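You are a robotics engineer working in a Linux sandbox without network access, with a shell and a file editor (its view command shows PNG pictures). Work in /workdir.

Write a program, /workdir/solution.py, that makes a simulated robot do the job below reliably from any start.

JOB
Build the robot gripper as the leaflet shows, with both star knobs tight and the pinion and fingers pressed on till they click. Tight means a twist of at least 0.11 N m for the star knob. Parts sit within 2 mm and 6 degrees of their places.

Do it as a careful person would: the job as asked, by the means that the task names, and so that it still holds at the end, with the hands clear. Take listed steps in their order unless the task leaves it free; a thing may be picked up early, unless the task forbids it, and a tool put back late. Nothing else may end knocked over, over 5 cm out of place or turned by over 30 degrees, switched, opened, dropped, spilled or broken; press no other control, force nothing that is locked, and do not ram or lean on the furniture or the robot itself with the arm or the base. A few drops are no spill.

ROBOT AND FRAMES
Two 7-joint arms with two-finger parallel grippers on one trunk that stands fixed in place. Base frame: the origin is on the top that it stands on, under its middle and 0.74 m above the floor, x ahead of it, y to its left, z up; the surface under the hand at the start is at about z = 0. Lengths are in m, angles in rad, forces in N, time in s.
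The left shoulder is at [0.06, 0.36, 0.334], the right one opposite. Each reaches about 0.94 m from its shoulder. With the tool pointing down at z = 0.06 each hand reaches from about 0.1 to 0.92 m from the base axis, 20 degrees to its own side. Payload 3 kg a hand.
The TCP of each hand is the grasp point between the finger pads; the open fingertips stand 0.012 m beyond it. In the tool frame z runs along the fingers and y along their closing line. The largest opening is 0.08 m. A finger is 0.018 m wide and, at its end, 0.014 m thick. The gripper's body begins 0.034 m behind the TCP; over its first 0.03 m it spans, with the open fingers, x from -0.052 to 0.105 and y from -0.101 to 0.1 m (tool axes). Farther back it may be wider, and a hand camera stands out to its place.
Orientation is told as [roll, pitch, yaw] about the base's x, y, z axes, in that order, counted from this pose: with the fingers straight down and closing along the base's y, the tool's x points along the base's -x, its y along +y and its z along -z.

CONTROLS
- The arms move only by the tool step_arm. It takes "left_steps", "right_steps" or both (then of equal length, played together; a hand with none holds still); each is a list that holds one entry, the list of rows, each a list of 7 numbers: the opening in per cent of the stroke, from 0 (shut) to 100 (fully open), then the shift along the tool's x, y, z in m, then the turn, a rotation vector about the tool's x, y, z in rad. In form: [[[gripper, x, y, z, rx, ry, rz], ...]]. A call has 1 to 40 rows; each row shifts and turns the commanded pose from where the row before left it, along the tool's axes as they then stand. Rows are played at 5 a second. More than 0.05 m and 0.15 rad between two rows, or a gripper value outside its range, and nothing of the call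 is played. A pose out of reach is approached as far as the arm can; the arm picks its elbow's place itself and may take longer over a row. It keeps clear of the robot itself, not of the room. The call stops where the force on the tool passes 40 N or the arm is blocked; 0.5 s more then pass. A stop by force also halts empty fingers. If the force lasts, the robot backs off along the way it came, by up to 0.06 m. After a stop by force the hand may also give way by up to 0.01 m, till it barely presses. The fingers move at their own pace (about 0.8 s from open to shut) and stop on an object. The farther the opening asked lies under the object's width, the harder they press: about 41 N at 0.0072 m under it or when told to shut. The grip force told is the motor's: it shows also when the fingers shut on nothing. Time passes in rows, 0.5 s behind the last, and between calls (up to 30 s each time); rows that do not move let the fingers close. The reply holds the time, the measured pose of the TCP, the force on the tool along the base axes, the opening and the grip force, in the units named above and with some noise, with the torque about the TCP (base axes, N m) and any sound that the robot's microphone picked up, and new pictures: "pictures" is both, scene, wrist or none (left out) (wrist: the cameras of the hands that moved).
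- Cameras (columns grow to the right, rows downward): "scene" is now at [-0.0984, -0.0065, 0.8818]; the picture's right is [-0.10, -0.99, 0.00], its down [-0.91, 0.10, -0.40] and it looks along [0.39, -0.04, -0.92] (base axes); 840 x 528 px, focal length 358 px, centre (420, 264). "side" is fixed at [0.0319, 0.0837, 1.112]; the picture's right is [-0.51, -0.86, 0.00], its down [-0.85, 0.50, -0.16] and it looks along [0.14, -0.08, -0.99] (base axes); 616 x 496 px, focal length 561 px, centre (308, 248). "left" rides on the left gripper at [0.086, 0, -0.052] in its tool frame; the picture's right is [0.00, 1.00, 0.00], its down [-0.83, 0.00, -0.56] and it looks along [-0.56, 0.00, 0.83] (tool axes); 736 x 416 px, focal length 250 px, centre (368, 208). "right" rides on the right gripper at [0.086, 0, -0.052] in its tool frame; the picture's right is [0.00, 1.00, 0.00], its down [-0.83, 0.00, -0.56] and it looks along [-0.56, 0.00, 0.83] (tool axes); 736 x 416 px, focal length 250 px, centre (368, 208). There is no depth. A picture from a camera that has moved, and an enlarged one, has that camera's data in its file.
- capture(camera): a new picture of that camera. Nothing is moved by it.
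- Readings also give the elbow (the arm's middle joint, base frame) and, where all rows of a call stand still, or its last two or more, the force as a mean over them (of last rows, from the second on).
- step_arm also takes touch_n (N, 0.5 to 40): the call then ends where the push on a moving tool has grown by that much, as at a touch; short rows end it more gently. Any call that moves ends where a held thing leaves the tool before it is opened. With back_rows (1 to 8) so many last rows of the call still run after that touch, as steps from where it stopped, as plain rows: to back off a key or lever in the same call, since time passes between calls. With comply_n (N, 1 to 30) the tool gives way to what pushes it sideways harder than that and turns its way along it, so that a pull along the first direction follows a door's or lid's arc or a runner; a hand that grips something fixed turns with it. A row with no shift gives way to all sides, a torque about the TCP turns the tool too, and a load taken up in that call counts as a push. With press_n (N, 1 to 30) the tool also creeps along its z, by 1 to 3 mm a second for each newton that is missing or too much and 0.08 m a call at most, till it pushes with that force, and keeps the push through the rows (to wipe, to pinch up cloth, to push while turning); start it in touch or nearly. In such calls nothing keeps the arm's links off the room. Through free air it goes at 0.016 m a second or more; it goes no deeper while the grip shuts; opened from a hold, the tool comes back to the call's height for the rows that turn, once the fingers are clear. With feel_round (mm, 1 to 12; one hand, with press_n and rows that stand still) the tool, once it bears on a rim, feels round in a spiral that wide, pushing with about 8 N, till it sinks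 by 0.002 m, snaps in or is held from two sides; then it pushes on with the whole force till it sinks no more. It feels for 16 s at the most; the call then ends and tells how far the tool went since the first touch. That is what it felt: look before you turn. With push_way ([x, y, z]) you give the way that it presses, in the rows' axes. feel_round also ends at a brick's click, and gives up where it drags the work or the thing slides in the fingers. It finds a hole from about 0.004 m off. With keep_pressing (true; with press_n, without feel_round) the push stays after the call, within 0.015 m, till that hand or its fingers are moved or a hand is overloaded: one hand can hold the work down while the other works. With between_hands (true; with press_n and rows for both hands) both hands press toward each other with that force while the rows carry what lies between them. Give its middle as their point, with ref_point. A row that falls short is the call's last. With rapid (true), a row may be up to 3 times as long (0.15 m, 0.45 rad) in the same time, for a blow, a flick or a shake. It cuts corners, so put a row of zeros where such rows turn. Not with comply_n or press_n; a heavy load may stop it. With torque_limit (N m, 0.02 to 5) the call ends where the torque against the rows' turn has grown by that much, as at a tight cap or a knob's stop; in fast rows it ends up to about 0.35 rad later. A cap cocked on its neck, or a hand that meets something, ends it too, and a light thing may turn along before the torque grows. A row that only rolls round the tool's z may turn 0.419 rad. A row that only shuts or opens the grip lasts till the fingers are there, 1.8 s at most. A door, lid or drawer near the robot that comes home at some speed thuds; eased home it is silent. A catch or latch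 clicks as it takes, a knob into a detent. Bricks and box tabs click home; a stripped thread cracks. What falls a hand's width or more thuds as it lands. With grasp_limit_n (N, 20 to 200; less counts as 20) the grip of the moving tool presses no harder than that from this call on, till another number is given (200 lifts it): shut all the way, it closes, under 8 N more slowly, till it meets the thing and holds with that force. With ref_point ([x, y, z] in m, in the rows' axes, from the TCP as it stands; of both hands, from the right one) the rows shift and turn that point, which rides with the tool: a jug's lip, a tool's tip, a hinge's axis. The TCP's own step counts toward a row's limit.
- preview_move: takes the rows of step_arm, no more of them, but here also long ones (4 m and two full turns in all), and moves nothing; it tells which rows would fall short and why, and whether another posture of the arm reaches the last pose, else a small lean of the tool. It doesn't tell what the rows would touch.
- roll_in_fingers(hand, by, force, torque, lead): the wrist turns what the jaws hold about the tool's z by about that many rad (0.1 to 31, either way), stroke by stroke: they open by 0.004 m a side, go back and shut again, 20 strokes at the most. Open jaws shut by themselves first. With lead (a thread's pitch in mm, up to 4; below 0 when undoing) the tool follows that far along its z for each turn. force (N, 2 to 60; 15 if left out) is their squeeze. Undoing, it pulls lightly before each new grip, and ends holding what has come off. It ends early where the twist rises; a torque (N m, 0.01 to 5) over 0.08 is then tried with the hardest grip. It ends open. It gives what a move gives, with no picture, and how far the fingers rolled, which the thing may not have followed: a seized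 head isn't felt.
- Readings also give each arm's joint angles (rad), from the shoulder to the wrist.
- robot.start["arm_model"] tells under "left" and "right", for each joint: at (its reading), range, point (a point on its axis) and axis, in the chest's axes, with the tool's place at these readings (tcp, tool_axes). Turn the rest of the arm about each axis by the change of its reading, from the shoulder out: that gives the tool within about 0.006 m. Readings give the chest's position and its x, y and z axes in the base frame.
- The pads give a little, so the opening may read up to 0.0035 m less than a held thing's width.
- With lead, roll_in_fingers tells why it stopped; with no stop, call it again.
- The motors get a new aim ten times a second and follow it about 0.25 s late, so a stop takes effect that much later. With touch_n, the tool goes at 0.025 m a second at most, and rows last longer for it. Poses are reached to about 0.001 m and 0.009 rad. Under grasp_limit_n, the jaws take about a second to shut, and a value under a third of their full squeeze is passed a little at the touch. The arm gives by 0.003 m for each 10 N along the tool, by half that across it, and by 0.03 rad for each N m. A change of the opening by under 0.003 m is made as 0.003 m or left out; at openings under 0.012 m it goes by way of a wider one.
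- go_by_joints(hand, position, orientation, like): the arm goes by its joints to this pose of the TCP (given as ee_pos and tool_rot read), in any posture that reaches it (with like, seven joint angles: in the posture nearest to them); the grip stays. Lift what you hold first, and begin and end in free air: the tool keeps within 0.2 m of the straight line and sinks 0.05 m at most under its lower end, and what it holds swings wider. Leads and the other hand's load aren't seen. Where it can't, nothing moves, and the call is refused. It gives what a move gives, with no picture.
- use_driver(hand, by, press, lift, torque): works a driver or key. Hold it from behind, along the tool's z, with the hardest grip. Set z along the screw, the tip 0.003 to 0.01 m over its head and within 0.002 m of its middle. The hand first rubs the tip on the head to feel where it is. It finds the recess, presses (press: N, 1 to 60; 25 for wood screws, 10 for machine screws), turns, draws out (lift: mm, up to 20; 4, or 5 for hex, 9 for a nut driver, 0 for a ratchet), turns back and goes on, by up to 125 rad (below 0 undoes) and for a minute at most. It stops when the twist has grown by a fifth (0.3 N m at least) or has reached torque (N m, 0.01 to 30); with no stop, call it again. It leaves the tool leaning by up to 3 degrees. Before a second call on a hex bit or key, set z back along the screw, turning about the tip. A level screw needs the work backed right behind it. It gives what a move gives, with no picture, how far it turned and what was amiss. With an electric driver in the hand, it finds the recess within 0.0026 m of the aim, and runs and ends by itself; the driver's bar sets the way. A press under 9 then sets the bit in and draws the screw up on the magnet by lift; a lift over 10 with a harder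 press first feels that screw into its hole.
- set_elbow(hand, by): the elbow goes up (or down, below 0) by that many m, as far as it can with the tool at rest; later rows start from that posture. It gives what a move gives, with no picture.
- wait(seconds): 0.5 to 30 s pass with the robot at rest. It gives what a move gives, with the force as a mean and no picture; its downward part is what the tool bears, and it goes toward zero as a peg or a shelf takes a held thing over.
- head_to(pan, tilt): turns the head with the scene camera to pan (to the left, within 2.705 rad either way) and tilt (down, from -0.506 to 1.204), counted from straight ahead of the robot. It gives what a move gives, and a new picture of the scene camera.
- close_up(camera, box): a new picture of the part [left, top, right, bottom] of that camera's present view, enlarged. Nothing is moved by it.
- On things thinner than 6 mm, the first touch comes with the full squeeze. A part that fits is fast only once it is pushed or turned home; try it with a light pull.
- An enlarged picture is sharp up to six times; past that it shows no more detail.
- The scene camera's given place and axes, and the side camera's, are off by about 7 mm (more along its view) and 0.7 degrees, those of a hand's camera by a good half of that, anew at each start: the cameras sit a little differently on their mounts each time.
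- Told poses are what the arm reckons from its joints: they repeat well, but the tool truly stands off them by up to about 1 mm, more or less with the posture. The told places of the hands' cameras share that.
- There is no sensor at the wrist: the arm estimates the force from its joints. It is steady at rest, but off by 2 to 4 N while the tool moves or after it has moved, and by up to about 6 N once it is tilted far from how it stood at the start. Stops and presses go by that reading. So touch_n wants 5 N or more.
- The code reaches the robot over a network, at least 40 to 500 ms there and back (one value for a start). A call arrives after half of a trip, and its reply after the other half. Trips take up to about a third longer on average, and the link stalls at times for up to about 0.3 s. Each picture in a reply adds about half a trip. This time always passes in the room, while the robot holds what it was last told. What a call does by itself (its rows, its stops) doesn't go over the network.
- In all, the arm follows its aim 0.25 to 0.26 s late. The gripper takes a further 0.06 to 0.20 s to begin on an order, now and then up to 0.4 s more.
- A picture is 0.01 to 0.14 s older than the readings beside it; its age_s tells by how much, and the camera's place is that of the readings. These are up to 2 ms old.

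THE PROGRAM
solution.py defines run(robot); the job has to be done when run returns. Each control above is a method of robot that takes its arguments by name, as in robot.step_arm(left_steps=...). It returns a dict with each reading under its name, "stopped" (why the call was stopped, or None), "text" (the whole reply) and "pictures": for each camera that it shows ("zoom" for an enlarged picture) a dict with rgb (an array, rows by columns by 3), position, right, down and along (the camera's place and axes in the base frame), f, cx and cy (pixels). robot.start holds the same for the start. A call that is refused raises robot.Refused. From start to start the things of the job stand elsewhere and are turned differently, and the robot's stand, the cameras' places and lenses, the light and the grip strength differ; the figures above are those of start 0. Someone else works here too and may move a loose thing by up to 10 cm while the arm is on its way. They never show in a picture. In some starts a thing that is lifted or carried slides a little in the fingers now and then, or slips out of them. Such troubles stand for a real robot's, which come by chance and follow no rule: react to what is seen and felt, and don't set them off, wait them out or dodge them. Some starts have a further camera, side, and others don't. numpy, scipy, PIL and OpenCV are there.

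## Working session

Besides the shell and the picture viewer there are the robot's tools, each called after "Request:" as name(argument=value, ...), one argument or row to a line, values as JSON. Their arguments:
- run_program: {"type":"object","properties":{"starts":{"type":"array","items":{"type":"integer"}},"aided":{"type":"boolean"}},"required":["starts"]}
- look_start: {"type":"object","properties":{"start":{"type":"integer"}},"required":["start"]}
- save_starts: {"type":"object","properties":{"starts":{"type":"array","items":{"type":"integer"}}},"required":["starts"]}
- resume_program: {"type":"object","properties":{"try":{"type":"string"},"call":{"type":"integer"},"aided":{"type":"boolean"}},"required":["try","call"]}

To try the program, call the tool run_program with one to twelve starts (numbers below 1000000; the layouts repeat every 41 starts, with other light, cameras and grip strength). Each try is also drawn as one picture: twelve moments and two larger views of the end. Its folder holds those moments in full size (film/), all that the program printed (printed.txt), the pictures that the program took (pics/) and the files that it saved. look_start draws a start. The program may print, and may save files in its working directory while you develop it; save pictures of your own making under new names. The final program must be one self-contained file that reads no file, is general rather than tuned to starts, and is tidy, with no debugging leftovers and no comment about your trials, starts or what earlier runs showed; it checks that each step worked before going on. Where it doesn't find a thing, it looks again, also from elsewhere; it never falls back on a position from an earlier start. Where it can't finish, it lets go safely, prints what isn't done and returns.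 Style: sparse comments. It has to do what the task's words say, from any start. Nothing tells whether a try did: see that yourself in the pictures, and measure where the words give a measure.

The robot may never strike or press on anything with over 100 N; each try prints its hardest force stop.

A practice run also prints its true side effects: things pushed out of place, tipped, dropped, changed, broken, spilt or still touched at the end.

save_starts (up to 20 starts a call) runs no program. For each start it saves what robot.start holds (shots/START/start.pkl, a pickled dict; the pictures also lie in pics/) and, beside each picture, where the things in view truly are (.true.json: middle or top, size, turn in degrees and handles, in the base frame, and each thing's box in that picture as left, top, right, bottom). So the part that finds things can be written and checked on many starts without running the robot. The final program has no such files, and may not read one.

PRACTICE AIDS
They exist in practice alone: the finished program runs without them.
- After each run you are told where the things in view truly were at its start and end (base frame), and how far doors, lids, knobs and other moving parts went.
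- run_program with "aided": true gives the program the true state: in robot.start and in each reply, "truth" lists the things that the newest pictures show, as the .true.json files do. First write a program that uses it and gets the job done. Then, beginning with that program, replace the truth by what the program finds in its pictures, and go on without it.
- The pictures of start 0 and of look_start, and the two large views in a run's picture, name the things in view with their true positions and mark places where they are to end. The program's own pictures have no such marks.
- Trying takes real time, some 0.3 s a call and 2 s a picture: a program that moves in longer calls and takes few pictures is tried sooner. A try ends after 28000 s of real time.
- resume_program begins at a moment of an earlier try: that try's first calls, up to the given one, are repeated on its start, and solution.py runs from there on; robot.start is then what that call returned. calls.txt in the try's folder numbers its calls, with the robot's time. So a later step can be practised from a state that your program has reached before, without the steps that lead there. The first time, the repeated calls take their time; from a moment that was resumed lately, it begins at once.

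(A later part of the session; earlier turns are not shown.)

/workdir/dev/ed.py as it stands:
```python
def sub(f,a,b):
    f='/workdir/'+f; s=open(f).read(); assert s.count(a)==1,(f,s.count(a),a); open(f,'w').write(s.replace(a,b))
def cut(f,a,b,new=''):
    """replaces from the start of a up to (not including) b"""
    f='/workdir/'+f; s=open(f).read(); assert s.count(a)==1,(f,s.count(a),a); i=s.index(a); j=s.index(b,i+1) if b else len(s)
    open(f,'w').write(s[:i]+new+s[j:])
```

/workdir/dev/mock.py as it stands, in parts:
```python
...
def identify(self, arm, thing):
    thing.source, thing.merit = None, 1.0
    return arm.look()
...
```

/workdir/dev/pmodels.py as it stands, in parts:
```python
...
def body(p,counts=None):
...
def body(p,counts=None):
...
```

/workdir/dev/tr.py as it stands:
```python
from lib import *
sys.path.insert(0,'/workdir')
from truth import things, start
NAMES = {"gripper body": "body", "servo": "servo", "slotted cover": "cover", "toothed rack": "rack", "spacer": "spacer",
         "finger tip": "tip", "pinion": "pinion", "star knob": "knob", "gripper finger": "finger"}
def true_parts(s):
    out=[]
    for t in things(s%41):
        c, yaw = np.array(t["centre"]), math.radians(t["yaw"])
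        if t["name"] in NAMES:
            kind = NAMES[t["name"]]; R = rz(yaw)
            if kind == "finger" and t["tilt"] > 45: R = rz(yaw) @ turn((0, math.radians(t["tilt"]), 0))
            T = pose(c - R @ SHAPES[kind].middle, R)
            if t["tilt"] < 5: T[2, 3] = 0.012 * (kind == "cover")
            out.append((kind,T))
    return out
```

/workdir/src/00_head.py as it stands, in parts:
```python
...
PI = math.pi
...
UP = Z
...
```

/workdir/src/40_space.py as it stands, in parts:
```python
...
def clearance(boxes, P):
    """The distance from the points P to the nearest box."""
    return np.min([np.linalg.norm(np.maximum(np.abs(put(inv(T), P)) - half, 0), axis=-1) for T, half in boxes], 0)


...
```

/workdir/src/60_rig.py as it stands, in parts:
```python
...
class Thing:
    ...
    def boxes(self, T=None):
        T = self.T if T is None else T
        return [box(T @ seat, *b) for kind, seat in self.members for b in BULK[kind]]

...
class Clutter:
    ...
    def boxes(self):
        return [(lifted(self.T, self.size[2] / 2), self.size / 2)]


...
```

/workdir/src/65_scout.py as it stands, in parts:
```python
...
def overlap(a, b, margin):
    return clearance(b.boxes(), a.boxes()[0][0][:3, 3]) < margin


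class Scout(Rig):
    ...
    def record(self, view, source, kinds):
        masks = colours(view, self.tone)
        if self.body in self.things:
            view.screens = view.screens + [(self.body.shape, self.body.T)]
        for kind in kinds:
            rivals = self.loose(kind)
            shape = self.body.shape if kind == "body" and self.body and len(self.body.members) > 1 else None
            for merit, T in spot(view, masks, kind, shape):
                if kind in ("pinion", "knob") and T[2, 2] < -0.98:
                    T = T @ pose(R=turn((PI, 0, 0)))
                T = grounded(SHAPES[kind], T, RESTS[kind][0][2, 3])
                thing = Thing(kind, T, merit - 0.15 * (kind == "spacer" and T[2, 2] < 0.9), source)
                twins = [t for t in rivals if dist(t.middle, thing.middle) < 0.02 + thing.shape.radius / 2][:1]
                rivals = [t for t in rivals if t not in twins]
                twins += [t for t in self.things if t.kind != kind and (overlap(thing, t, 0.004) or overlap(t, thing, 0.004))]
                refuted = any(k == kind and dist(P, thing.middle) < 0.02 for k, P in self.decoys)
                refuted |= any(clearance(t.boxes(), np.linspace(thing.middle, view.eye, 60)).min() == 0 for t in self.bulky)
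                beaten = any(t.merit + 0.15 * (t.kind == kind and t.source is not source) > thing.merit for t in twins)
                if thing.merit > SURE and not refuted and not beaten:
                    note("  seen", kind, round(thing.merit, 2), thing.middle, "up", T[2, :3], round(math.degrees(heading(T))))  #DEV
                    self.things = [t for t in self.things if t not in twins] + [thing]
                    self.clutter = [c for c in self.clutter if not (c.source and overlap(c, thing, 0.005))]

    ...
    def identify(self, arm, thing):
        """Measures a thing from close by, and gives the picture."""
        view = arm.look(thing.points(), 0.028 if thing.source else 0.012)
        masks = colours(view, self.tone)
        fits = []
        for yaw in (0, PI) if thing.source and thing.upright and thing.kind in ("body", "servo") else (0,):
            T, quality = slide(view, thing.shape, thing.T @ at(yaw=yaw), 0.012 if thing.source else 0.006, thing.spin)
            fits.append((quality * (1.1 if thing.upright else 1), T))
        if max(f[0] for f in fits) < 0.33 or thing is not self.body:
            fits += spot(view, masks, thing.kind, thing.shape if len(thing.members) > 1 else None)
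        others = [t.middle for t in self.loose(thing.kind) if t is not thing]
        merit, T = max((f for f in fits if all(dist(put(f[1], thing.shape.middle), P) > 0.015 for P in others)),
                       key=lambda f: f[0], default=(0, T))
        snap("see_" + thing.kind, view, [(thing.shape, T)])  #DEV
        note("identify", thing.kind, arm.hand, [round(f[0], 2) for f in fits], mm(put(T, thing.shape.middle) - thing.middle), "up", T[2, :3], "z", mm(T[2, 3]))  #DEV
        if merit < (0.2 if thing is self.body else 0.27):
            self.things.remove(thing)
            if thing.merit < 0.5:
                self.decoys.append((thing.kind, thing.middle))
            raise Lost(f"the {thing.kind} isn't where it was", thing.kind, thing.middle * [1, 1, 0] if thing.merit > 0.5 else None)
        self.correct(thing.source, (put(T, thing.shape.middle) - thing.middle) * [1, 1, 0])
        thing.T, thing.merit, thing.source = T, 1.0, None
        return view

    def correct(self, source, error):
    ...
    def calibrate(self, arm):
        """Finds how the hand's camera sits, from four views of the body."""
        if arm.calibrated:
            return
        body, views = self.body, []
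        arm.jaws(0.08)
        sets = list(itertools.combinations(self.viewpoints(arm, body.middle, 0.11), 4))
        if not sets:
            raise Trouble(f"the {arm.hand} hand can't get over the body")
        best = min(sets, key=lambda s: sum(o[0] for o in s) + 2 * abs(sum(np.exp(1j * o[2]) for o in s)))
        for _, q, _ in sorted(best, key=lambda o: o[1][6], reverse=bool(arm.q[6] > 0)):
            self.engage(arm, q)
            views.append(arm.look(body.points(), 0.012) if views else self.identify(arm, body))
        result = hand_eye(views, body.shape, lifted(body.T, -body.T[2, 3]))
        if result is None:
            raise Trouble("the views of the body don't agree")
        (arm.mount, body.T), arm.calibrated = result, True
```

View /workdir/v/p.png

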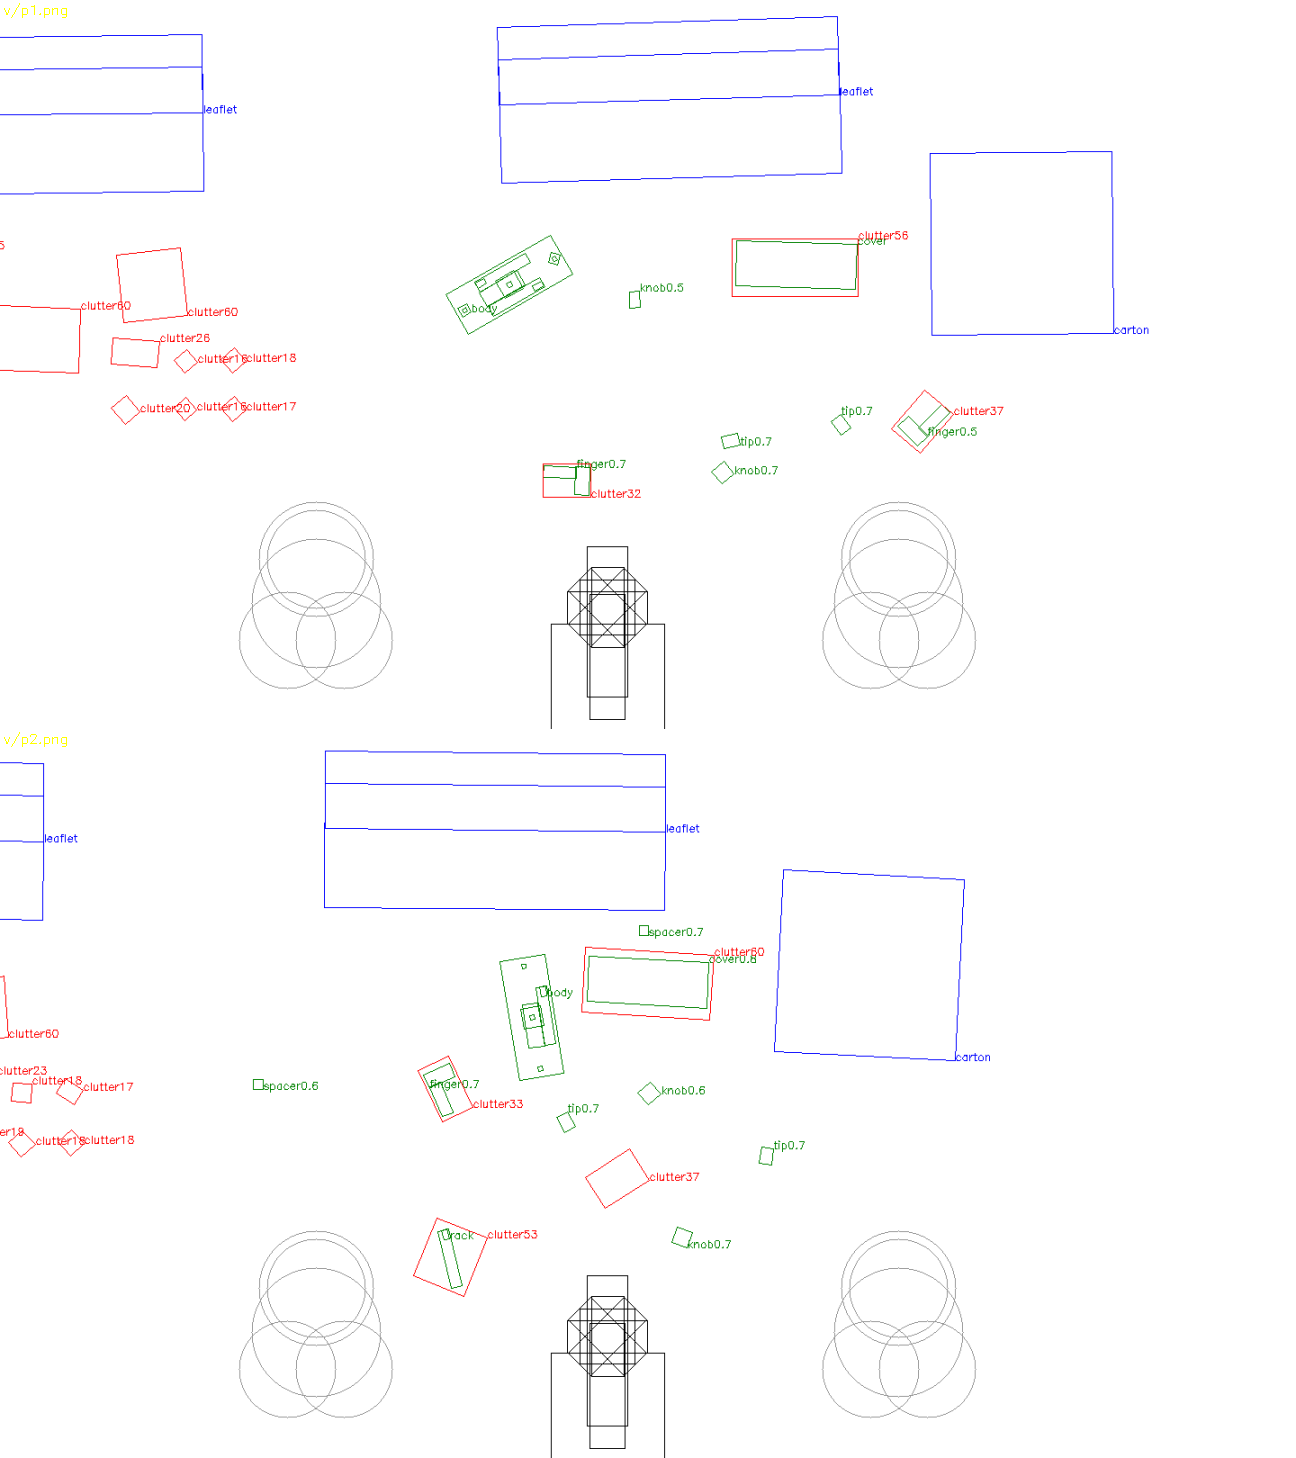

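```bash
cd /workdir && python - <<'E'
import sys; sys.path.insert(0,'dev')
from ed import *
f='src/65_scout.py'
sub(f,'''    return clearance(b.boxes(), a.boxes()[0][0][:3, 3]) < margin
''','''    """Whether the middle of one of two things lies in the other, as seen from above."""
    return any(clearance(s.boxes(), t.boxes()[0][0][:3, 3] * [1, 1, 0] + np.linspace(0, 0.02, 5)[:, None] * UP).min() < margin
               for s, t in ((a, b), (b, a)))
''')
sub(f,'(overlap(thing, t, 0.004) or overlap(t, thing, 0.004))','overlap(thing, t, 0.004)')
sub(f,'''        for yaw in (0, PI) if thing.source and thing.upright and thing.kind in ("body", "servo") else (0,):
''','''        doubtful = arm.calibrated and thing.upright and thing.kind in ("body", "servo") and (thing.source or len(thing.members) == 1)
        for yaw in (0, PI) if doubtful else (0,):
''')
sub(f,'''        thing.T, thing.merit, thing.source = T, 1.0, None
''','''        thing.T, thing.merit, thing.source = T, 1.0, None
        self.clutter = [c for c in self.clutter if not (c.source and overlap(c, thing, 0.005))]
''')
sub(f,'''        (arm.mount, body.T), arm.calibrated = result, True
''','''        (arm.mount, body.T), arm.calibrated = result, True
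        self.identify(arm, body)
''')
E
cat /tmp/allmock.txt | cut -c1-250; pgrep -f mock.py | wc -l; wc -l /tmp/m0.txt; grep -v "   rows\|   swing" runs/023_start25/log.txt | cut -c1-200 | sed -n '25,120p'
```

```text
L0 calls 450 t 749 short 0 cpu 21 | site [ 0.396 -0.115] -2.02 0.72 | rack [0.2 0.08] 1s | knob [ 0.22 -0.16] 2s | finger [ 0.27 -0.01] 2s | finger [0.39 0.13] 3s | F [0.28 0.03] 4s | F [0.36 0.21] 4s | OK
L1 calls 434 t 722 short 0 cpu 19 | body [0.34 0. ] 4s | site [0.34 0.] 2.09 0.60 | servo [0.44 0.16] 2s | F [ 0.26 -0.19] 3s | F [ 0.32 -0.21] 3s | tip [ 0.38 -0.2 ] 2s | OK
L2 calls 453 t 761 short 0 cpu 19 | body [0.28 0. ] 5s | site [0.28 0.] -1.57 0.77 | cover [ 0.46 -0.14] 3s | F [ 0.38 -0.19] 3s | F [ 0.36 -0.19] 3s | OK
L3 calls 61 t 103 short 0 cpu 41 | site [0.308 0.126] -1.1 1.20 | servo [0.42 0.28] 1s | !('the right arm finds no free way') | STOP
L4 calls 431 t 714 short 0 cpu 19 | body [0.26 0. ] 4s | site [0.26 0.] -1.57 0.76 | rack [0.4 0.18] 2s | F [0.32 0.21] 3s | finger [ 0.37 -0.03] 2s | F [ 0.39 -0.04] 3s | OK
L5 calls 401 t 666 short 0 cpu 14 | site [0.392 0.094] 0.17 1.01 | rack [0.38 0.34] 2s | F [0.2 0.19] 4s | F [ 0.27 -0.08] 4s | OK
L6 calls 174 t 290 short 0 cpu 9 | site [ 0.349 -0.149] 1.94 1.31 | cover False [ 0.38 -0.32] 0s | knob [0.3 0.04] 1s | body [ 0.32 -0.1 ] 3s | !('no hand gets to the cover') | cover False [ 0.38 -0.32] 0s | STOP
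L7 calls 430 t 739 short 0 cpu 17 | body [0.28 0.08] 4s | site [0.28 0.08] -1.57 1.24 | F [ 0.3 -0.13] 3s | F [ 0.26 -0.13] 4s | OK
L8 calls 558 t 869 short 132 cpu 16 | site [0.286 0.038] 0.19 0.85 | !("the knob doesn't come down tight on the cover") | F [0.24 0.21] 4s | finger [ 0.28 -0.12] 2s | F [ 0.23 -0.12] 4s | OK
L9 calls 397 t 655 short 0 cpu 12 | site [0.243 0.012] -1.38 1.23 | F [0.36 0.21] 3s | F [ 0.24 -0.19] 3s | OK
L10 calls 423 t 711 short 0 cpu 19 | site [ 0.36 -0.068] 2.08 1.08 | knob [ 0.24 -0.18] 2s | finger [0.27 0.15] 2s | F [ 0.21 -0.12] 3s | F [0.28 0.13] 4s | tip [ 0.22 -0.12] 1s | OK
L11 calls 434 t 720 short 0 cpu 22 | body [0.36 0.06] 4s | site [0.36 0.06] -2.09 0.70 | servo [0.24 0.2 ] 1s | finger [ 0.22 -0.08] 4s | F [ 0.3 -0.21] 3s | F [0.26 0.21] 4s | OK
L12 calls 414 t 688 short 0 cpu 20 | site [ 0.246 -0.062] -2.86 0.98 | finger [0.38 0.1 ] 3s | finger [ 0.31 -0.23] 4s | F [0.41 0.16] 4s | F [ 0.28 -0.21] 4s | OK
L13 calls 607 t 948 short 132 cpu 26 | body [0.36 0.16] 4s | site [0.36 0.16] -1.05 0.64 | rack [ 0.34 -0.02] 2s | knob [ 0.3 -0.06] 2s | !("the knob doesn't come down tight on the cover") | F [ 0.24 -0.07] 3s | F [ 0.25 -0.02] 5s | tip [ 0.36 -0.04]
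L14 calls 453 t 778 short 0 cpu 23 | body [0.28 0.02] 4s | site [0.28 0.02] -1.05 1.02 | F [0.32 0.23] 4s | F [0.28 0.25] 6s | tip [ 0.28 -0.18] 2s | OK
L15 calls 447 t 761 short 0 cpu 35 | body [ 0.2 -0.12] 6s | site [ 0.2 -0.12] -1.57 0.69 | rack [0.36 0.16] 3s | finger [ 0.38 -0.34] 5s | F [0.35 0.14] 6s | F [0.33 0.14] 6s | OK
L16 calls 408 t 680 short 0 cpu 25 | site [ 0.32 -0.05] -1.57 0.69 | F [ 0.2 -0.21] 6s | finger [0.34 0.14] 4s | F [0.35 0.16] 6s | OK
L17 calls 466 t 784 short 0 cpu 40 | body [0.32 0.02] 7s | site [0.32 0.02] 1.05 0.54 | servo [0.42 0.2 ] 2s | finger [ 0.35 -0.15] 4s | finger [ 0.31 -0.27] 7s | F [0.44 0.21] 5s | F [ 0.22 -0.17] 6s | OK
L18 calls 459 t 700 short 146 cpu 62 | site [0.267 0.053] 0.02 1.21 | !("the knob doesn't come down tight on the cover") | finger [0.27 0.19] 4s | !('the left arm finds no free way') | STOP
L19 calls 425 t 706 short 0 cpu 24 | site [0.409 0.183] -2.23 0.94 | !('the right arm finds no free way') | F [ 0.25 -0.08] 6s | F [ 0.31 -0.02] 4s | OK
L20 calls 592 t 931 short 106 cpu 27 | body [ 0.2 -0.08] 6s | site [ 0.2 -0.08] 1.57 1.45 | spacer [0.34 0.2 ] 2s | !("the knob doesn't come down tight on the cover") | finger [0.32 0.1 ] 3s | F [ 0.32 -0.23] 4s | F [0.35 0.2 ] 4s | OK
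L21 calls 420 t 704 short 0 cpu 19 | site [ 0.241 -0.191] 1.52 1.45 | F [0.36 0.07] 4s | F [0.35 0.08] 4s | tip [0.38 0. ] 2s | tip [0.4 0. ] 2s | OK
L22 calls 411 t 666 short 33 cpu 36 | body [0.38 0.14] 7s | site [0.38 0.14] -2.09 1.00 | servo [ 0.2 -0.24] 3s | F [0.22 0.01] 5s | F [ 0.24 -0.05] 5s | !('the left arm finds no free way') | STOP
L23 calls 428 t 705 short 0 cpu 29 | site [ 0.313 -0.098] -0.17 1.03 | rack [0.3 0.12] 2s | finger [0.33 0.07] 5s | finger [ 0.24 -0.26] 5s | F [0.37 0.14] 5s | F [0.37 0.14] 6s | OK
L24 calls 170 t 281 short 0 cpu 14 | body [0.2 0.12] 5s | site [0.2 0.12] -1.57 0.80 | cover False [ 0.43 -0.12] 0s | tip [0.36 0.02] 2s | !('no hand gets to the cover') | STOP
L25 calls 409 t 669 short 0 cpu 22 | site [ 0.403 -0.102] -0.09 1.66 | knob [0.38 0.06] 2s | F [ 0.19 -0.04] 5s | F [0.24 0.05] 8s | OK
L26 calls 115 t 191 short 0 cpu 3 | missing ['spacer'] | site [0.235 0.212] 1.48 2.09 | ABORT search spacer
L27 calls 595 t 940 short 129 cpu 31 | body [0.2 0.1] 7s | site [0.2 0.1] -1.57 0.91 | knob [0.36 0.12] 2s | !("the knob doesn't come down tight on the cover") | F [ 0.42 -0.25] 4s | finger [ 0.29 -0.05] 4s | F [ 0.31 -0.08] 5s | OK
L28 calls 490 t 747 short 126 cpu 56 | site [0.304 0.157] 1.27 1.12 | servo [0.46 0.3 ] 2s | rack [0.46 0.3 ] 2s | !("the knob doesn't come down tight on the cover") | !('the left arm finds no free way') | STOP
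L29 calls 583 t 937 short 244 cpu 22 | site [0.287 0.095] -0.99 1.20 | spacer [ 0.42 -0.04] 3s | !("the knob doesn't come down tight on the cover") | F [ 0.32 -0.13] 4s | finger [ 0.37 -0.15] 2s | F [ 0.37 -0.12] 4s | OK
L30 calls 429 t 715 short 0 cpu 16 | site [ 0.335 -0.086] -1.57 0.83 | knob [0.36 0.1 ] 2s | finger [0.37 0.15] 2s | F [0.2 0.05] 2s | F [0.35 0.12] 3s | OK
L31 calls 406 t 670 short 0 cpu 14 | site [ 0.373 -0.03] 2.69 0.60 | rack [0.2 0.1] 2s | F [0.4 0.17] 4s | F [0.26 0.17] 3s | OK
L32 calls 402 t 662 short 33 cpu 24 | site [0.363 0.178] 0.89 0.99 | rack [0.28 0. ] 2s | rack [0.28 0. ] 1s | finger [ 0.36 -0.04] 2s | F [ 0.28 -0.17] 4s | F [ 0.39 -0.02] 3s | !('the left arm finds no free way') | STOP
L33 calls 446 t 753 short 0 cpu 23 | body [ 0.34 -0.18] 4s | site [ 0.34 -0.18] 1.57 0.94 | rack [0.3 0.18] 2s | cover [0.32 0.18] 2s | F [0.21 0.04] 4s | finger [ 0.18 -0.02] 3s | OK
L34 calls 598 t 962 short 132 cpu 21 | site [ 0.302 -0.005] -3.0 0.41 | rack [0.34 0.18] 2s | !("the knob doesn't come down tight on the cover") | finger [ 0.18 -0.18] 3s | F [0.24 0.17] 4s | F [0.22 0.17] 4s | tip [0.4 0.14] 1s | OK
L35 calls 409 t 676 short 0 cpu 18 | body [0.24 0.02] 5s | site [0.24 0.02] 0.52 0.76 | F [0.28 0.21] 4s | F [0.24 0.21] 4s | OK
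L36 calls 594 t 936 short 129 cpu 20 | site [0.275 0.218] -1.55 1.44 | rack [0.42 0.36] 2s | !("the knob doesn't come down tight on the cover") | F [ 0.24 -0.03] 4s | finger [ 0.25 -0.09] 3s | F [0.25 0. ] 4s | tip [0.28 0. ] 1s | OK
L37 calls 466 t 785 short 0 cpu 22 | site [ 0.277 -0.094] -1.83 0.95 | knob [0.32 0.1 ] 2s | finger [0.31 0.13] 2s | finger [0.45 0.33] 3s | F [0.27 0.12] 4s | F [0.23 0.12] 4s | tip [0.28 0.12] 1s | OK
L38 calls 594 t 931 short 148 cpu 20 | body [0.24 0.06] 4s | site [0.24 0.06] 1.05 0.85 | rack [0.44 0.16] 2s | cover [0.42 0.2 ] 1s | !("the knob doesn't come down tight on the cover") | F [0.44 0.17] 3s | F [ 0.23 -0.16] 3s | OK
L39 calls 412 t 682 short 0 cpu 15 | site [ 0.312 -0.108] 1.47 0.91 | F [ 0.45 -0.16] 5s | F [0.36 0.11] 4s | tip [ 0.46 -0.16] 1s | OK
L40 calls 404 t 673 short 0 cpu 14 | site [ 0.192 -0.142] -0.21 1.42 | finger [0.27 0.05] 3s | F [ 0.39 -0.16] 2s | F [0.28 0.03] 4s | OK
0
41 /tmp/m0.txt
[12 t10]   seen knob 0.67 [ 0.154 -0.141  0.007] up [0. 0. 1.] 40
[15 t10]   seen finger 0.51 [ 0.232 -0.391  0.007] up [-0.994  0.    -0.113] 135
[19 t40] identify body right [np.float64(0.51), np.float64(0.45)] [12.6  1.5 -2.1] up [0. 0. 1.] z -3.4
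[25 t51]   calibration view 0.64 [ 4.4 -0.  -4.   0.9 -4.5 -0.2]
[25 t51]   calibration view 0.65 [ 2.9  2.2 -3.8  3.5 -3.6 -0.2]
[25 t51]   calibration view 0.72 [-5.9 -3.2 -3.9 -1.6  7.4 -0.1]
[25 t51]   calibration view 0.7 [-4.6 -5.8 -3.8 -2.4  5.3 -0.1]
[25 t51]   mount [-3.17 -0.74 -5.14  2.4  -2.87  1.59] residual 0.147
[25 t51] site [ 0.402 -0.102  0.031] -0.08 None
[25 t51]   shift body 130 231 5 [np.float64(5.0), np.float64(5.3), np.float64(5.4), np.float64(5.5), np.float64(5.4)]
[28 t62] identify body right [np.float64(0.73)] [0.  0.2 0.1] up [0. 0. 1.] z 0.1
[30 t67]   low 0.67 [ 0.2  0.4  0.   0.   0.  -0.2] joint [0.1 0.2 0.  0.  0.  0.6]
[32 t70]   shut body 0.0559 0.66 [ 0.2  0.   0.   0.   0.  -1.3] hold [ 0.6  0.4  0.3 -1.8  0.6  0.7]
[36 t82]       > step_arm {'touch_n': 6} stopped in row 11 (right hand): the force on the tool changed by as much as was asked; the commanded pose now lies on the row's line, as far along as the tool 
[36 t82]   put body [-0.2 -0.8 -1.4 -1.8 -0.6 -2.3] height 1.4 [-0.7 -2.7 -0.4]
[38 t86] site [0.4   0.12  0.031] -1.05 0.582351445450342
[44 t98] identify body left [np.float64(0.39)] [ 4.7 -0.3 -0.2] up [0. 0. 1.] z -0.2
[50 t109]   calibration view 0.67 [-1.2  2.5 -4.8  3.8 -6.2 -2.1]
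[50 t109]   calibration view 0.66 [ 1.5  0.8 -4.8 -1.1 -6.9 -2.6]
[50 t109]   calibration view 0.71 [-4.7 -9.6 -4.8 -7.9  9.7 -2.6]
[50 t109]   calibration view 0.65 [-7.3 -7.9 -4.6 -3.9 10.2 -2. ]
[50 t109]   mount [ 0.26 -1.35 -6.92  5.16  5.52  4.76] residual 0.093
[50 t109] ## fitting a servo
[50 t109]   shift servo 181 467 5 [np.float64(8.7), np.float64(8.3), np.float64(9.3), np.float64(8.1), np.float64(8.2)]
[53 t122] identify servo left [np.float64(0.3), np.float64(0.62)] [-1.8  4.   3.3] up [0. 0. 1.] z -0.2
[60 t137] identify servo right [np.float64(0.47), np.float64(0.46)] [-1.2 -0.4  0.1] up [0. 0. 1.] z -0.1
[62 t142]   low 0.41 [ 0.1  0.2  0.   0.   0.  -4.2] joint [-0.1 -0.  -0.2  0.   0.  -2.4]
[64 t144]   shut servo 0.0194 0.39 [ 0.1  0.5  0.   0.   0.  -3.2] hold [ 0.3  0.5 -0.  -2.5  1.5 -7.3]
[68 t151] identify body right [np.float64(0.7)] [-0.4  0.1 -0.1] up [0. 0. 1.] z -0.1
[70 t155]   held servo 0.34 0.36 0.6 [ 1.2  0.1 -1.6  0.4  1.8 -4.7] w 0.0194
[71 t155]   low 0.74 [ 0.6  0.   0.   0.   0.  -0.2] joint [ 0.3  0.  -0.1  0.   0.   1.1]
[73 t163]   in servo 0 0 [-0.1  0.3  8.  -0.5 -3.5  0.6] [-0.2 -0.5 -1.6]
[76 t166] identify body right [np.float64(0.7)] [-0.4 -0.   0.3] up [0. 0. 1.] z 0.1
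[76 t166]   member servo 0.5 [-0.1  0.5 -0.2  0.   0.  -4.8]
[76 t166] ## fitting a pinion
[79 t171] identify pinion right [np.float64(0.75), np.float64(0.74)] [-0.1  0.3 -0. ] up [0. 0. 1.] z -0.0
[81 t176]   low 0.76 [ 0.5  0.3  0.   0.   0.  -0.3] joint [ 0.   0.3 -0.2  0.   0.   2.8]
[83 t178]   shut pinion 0.0252 0.66 [ 0.1 -0.1  0.   0.   0.  -2.5] hold [ 0.3 -0.3  0.   1.4  1.1 -1.4]
[86 t183] identify body right [np.float64(0.73)] [-0.1  0.1  0.2] up [0. 0. 1.] z 0.3
[88 t187]   held pinion 0.66 0.71 0.1 [ 0.6 -0.  -0.4 -0.7 -2.7 -0.3] w 0.0252
[89 t187]   low 0.6 [ 0.4 -0.3  0.   0.   0.  -0.2] joint [ 0.1 -0.1 -0.2  0.   0.   0.4]
[91 t194]   in pinion 0 0 [ 0.5 -0.5  2.2 -1.5  0.5  3.1] [-3.  -0.6  5.1]
[92 t197]   press pinion 14 53.4 [-3.3 -2.9 13.6] 0.0252
[93 t200]       > step_arm {'press_n': 22} heard: snap
[93 t200]   press pinion 22 49.3 [-7.1 -5.7 21.4] 0.0253
[96 t204] identify body right [np.float64(0.69)] [0.1 0.1 0.1] up [0. 0. 1.] z 0.1
[96 t204]   member pinion 0.57 [   -0.4     0.3     1.5    -0.     -0.  -3139.6]
[96 t204] ## fitting a rack
[99 t209] identify rack right [np.float64(0.71), np.float64(0.58)] [ 0.8 -1.3  0.1] up [0. 0. 1.] z -0.4
[101 t214]   low 0.51 [ 0.2  0.2  0.   0.   0.  -0.7] joint [0.2 0.  0.1 0.  0.  0.4]
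[103 t217]   shut rack 0.0064 0.45 [0.  0.2 0.  0.  0.  7.3] hold [ 0.6  0.4  0.2  4.9 -1.7  7.5]
[106 t222] identify body right [np.float64(0.65)] [-0.  -0.2  0.2] up [0. 0. 1.] z 0.4
[108 t226]   held rack 0.39 0.61 0.3 [ 0.2  0.  -0.1  0.4 -8.5  4.6] w 0.0064
[109 t226]   low 0.55 [ 0.2 -0.3  0.   0.   0.   1.1] joint [ 0.2  0.  -0.1  0.   0.  -0.3]
[111 t234]   in rack 0 0 [ 0.4 -0.2 -0.5  1.9 -1.7 -3.2] [-0.1 -1.3  0.3]
[114 t238] identify body right [np.float64(0.65)] [-0.4 -0.4  0. ] up [0. 0. 1.] z 0.3
[114 t238]   member rack 0.62 [ 0.6 -0.   0.6  0.   0.  -3.3]
[114 t238] ## fitting a rack
[117 t245] identify rack right [np.float64(0.71), np.float64(0.59)] [ 2.5 -2.9  0.6] up [0. 0. 1.] z 0.1
[119 t250]   low 0.6 [0.  0.4 0.  0.  0.  0.1] joint [-0.1  0.  -0.2  0.   0.   1. ]
[121 t253]   shut rack 0.0064 0.45 [0.1 0.6 0.  0.  0.  1.3] hold [-0.   0.5  0.2 -0.   2.  -2.6]
[125 t265] identify body right [np.float64(0.61)] [-0.3 -0.2 -0.3] up [0. 0. 1.] z -0.0
[127 t270]   held rack 0.38 0.6 0.2 [ 0.9 -0.1 -0.2 -0.  -7.2 -0.6] w 0.0064
[128 t270]   low 0.5 [-0.2  0.2  0.   0.   0.  -0.4] joint [-0.1  0.1 -0.   0.   0.   0.2]
[130 t278]   in rack 0 0 [ 0.3 -0.3 -0.2 -0.  -0.  -1.5] [ 0.4 -1.9  2. ]
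[133 t282] identify body right [np.float64(0.59)] [ 0.2 -0.1  0.1] up [0. 0. 1.] z 0.0
[133 t282]   member rack 0.57 [ 1.  -0.1  0.5  0.   0.   2.1]
[133 t282] ## fitting a spacer
[136 t288] identify spacer right [np.float64(0.84), np.float64(0.82)] [-1.3 -0.7 -0. ] up [0. 0. 1.] z -0.5
[138 t293]   low 0.8 [-0.2 -0.   0.   0.   0.   0. ] joint [-0.  -0.  -0.1  0.   0.   0. ]
[140 t295]   shut spacer 0.0112 0.65 [0.7 0.1 0.  0.  0.  0. ] hold [ 0.3 -0.4  0.1 -2.2 -1.7 -4.4]
[143 t300] identify body right [np.float64(0.58)] [ 0.1  0.2 -0. ] up [0. 0. 1.] z -0.0
[145 t305]   held spacer 0.65 0.8 0.2 [ 1.6 -0.1 -1.  -0.2  3.5  0. ] w 0.0112
[146 t305]   low 0.42 [-0.3  0.2  0.   0.   0.   0.1] joint [-0.2  0.1 -0.1  0.   0.   0.4]
[148 t314]   in spacer 0 0 [-0.   0.2  1.   2.8  0.3 -2.2] [ 1.  -2.6 -1.5]
[151 t318] identify body right [np.float64(0.57)] [-0.7  0.8 -0. ] up [0. 0. 1.] z -0.1
[151 t318]   member spacer 0.74 [  0.    0.3  -0.8   0.    0.  785.4]
[151 t318] ## fitting a spacer
[154 t324] identify spacer right [np.float64(0.86), np.float64(0.84)] [ 0.6 -1.6 -0. ] up [0. 0. 1.] z -0.5
[156 t329]   low 0.82 [ 0.1 -0.1  0.   0.   0.   0. ] joint [-0.1 -0.   0.1  0.   0.   0. ]
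[158 t331]   shut spacer 0.0114 0.8 [ 0.1 -0.1  0.   0.   0.   0. ] hold [-0.3 -0.4  0.9  0.7 -3.  -0.2]
[160 t335]       > go_by_joints {'hand': 'right'} stopped (right hand): the held thing left the tool; the commanded pose is now the measured one
[160 t335] TROUBLE Lost('the spacer slipped out of the right hand') 
[161 t337] search spacer [ 0.26  -0.075  0.   ]
[165 t341]   seen spacer 0.64 [ 0.259 -0.075  0.009] up [0. 0. 1.] 0
[169 t349] identify spacer right [np.float64(0.86), np.float64(0.86)] [ 0.3 -0.2  0. ] up [0. 0. 1.] z -0.4
[171 t354]   low 0.74 [0.5 0.1 0.  0.  0.  0. ] joint [-0.4  0.   0.6  0.   0.   0. ]
[173 t357]   shut spacer 0.0114 0.8 [-0.  -0.3  0.   0.   0.   0. ] hold [-0.3 -0.4  0.8  1.7  2.3 -1.2]
[176 t362] identify body right [np.float64(0.53)] [ 0.  -0.1 -0.2] up [0. 0. 1.] z -0.3
[178 t367]   held spacer 0.79 0.81 0.1 [ 0.4 -0.  -0.3 -0.2  3.6  0. ] w 0.0114
[179 t367]   low 0.43 [-0.1 -0.1  0.   0.   0.  -0.3] joint [-0.  -0.1 -0.   0.   0.  -0. ]
[181 t376]   in spacer 0 0 [-0.1 -0.4  0.7  1.7  4.3  1.3] [-1.1  0.2 -1.3]
[184 t379] identify body right [np.float64(0.52)] [0.  0.2 0. ] up [0. 0. 1.] z -0.4
[184 t379]   member spacer 0.68 [  -0.1    0.2   -0.3    0.     0.  1570.8]
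[184 t379] ## fitting a cover
[184 t379]   shift cover 50 0 0 []
```

```bash
cd /workdir && ls && wc -l src/*.py && cat build.py && cat dev/allmock.sh
```

```text
build.py
dev
mont2.py
montage.py
old
pics
runs
shots
solution.py
src
start0
truth.py
v
    85 src/00_head.py
   119 src/10_shape.py
   123 src/15_parts.py
   173 src/20_fit.py
   211 src/25_find.py
    68 src/30_kin.py
    38 src/35_balls.py
   155 src/40_space.py
   166 src/50_arm.py
   114 src/60_rig.py
   210 src/65_scout.py
   236 src/70_handling.py
   109 src/75_plan.py
   241 src/80_build.py
    86 src/90_run.py
  2134 total
"""build.py [final] [extra files]: concatenates src into solution.py"""
import glob, sys
final = 'final' in sys.argv
text = ''.join(open(f).read() for f in sorted(glob.glob('/workdir/src/[0-9]*.py')))
if final:
    text = ''.join(l for l in text.splitlines(True) if '#DEV' not in l)
else:
    text += open('/workdir/dev/hooks.py').read()
    for f in sys.argv[1:]:
        text += '\n\n' + open(f).read()
compile(text, 'solution.py', 'exec')
open('/workdir/solution.py', 'w').write(text)
print(len(text.splitlines()), 'lines')
cd /workdir
L=${@:-$(seq 0 40)}
echo $L | tr ' ' '\n' | timeout 570 xargs -P2 -n1 python dev/mock.py > /tmp/m0.txt 2>&1
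sort -V /tmp/m0.txt | sed 's/Not done.*//; s/shift finger True up/F/g; s/The gripper is built./OK/; s/site \[[^|]*None | //; s/shift //g; s/ True / /g; s/ *0.031//g; s/TROUBLE Trouble/!/g; s/\(\.[0-9][0-9]\)[0-9]\{5,\}/\1/g; s/  */ /g; s/Stopped, since.*/STOP/' | cut -c1-380
```

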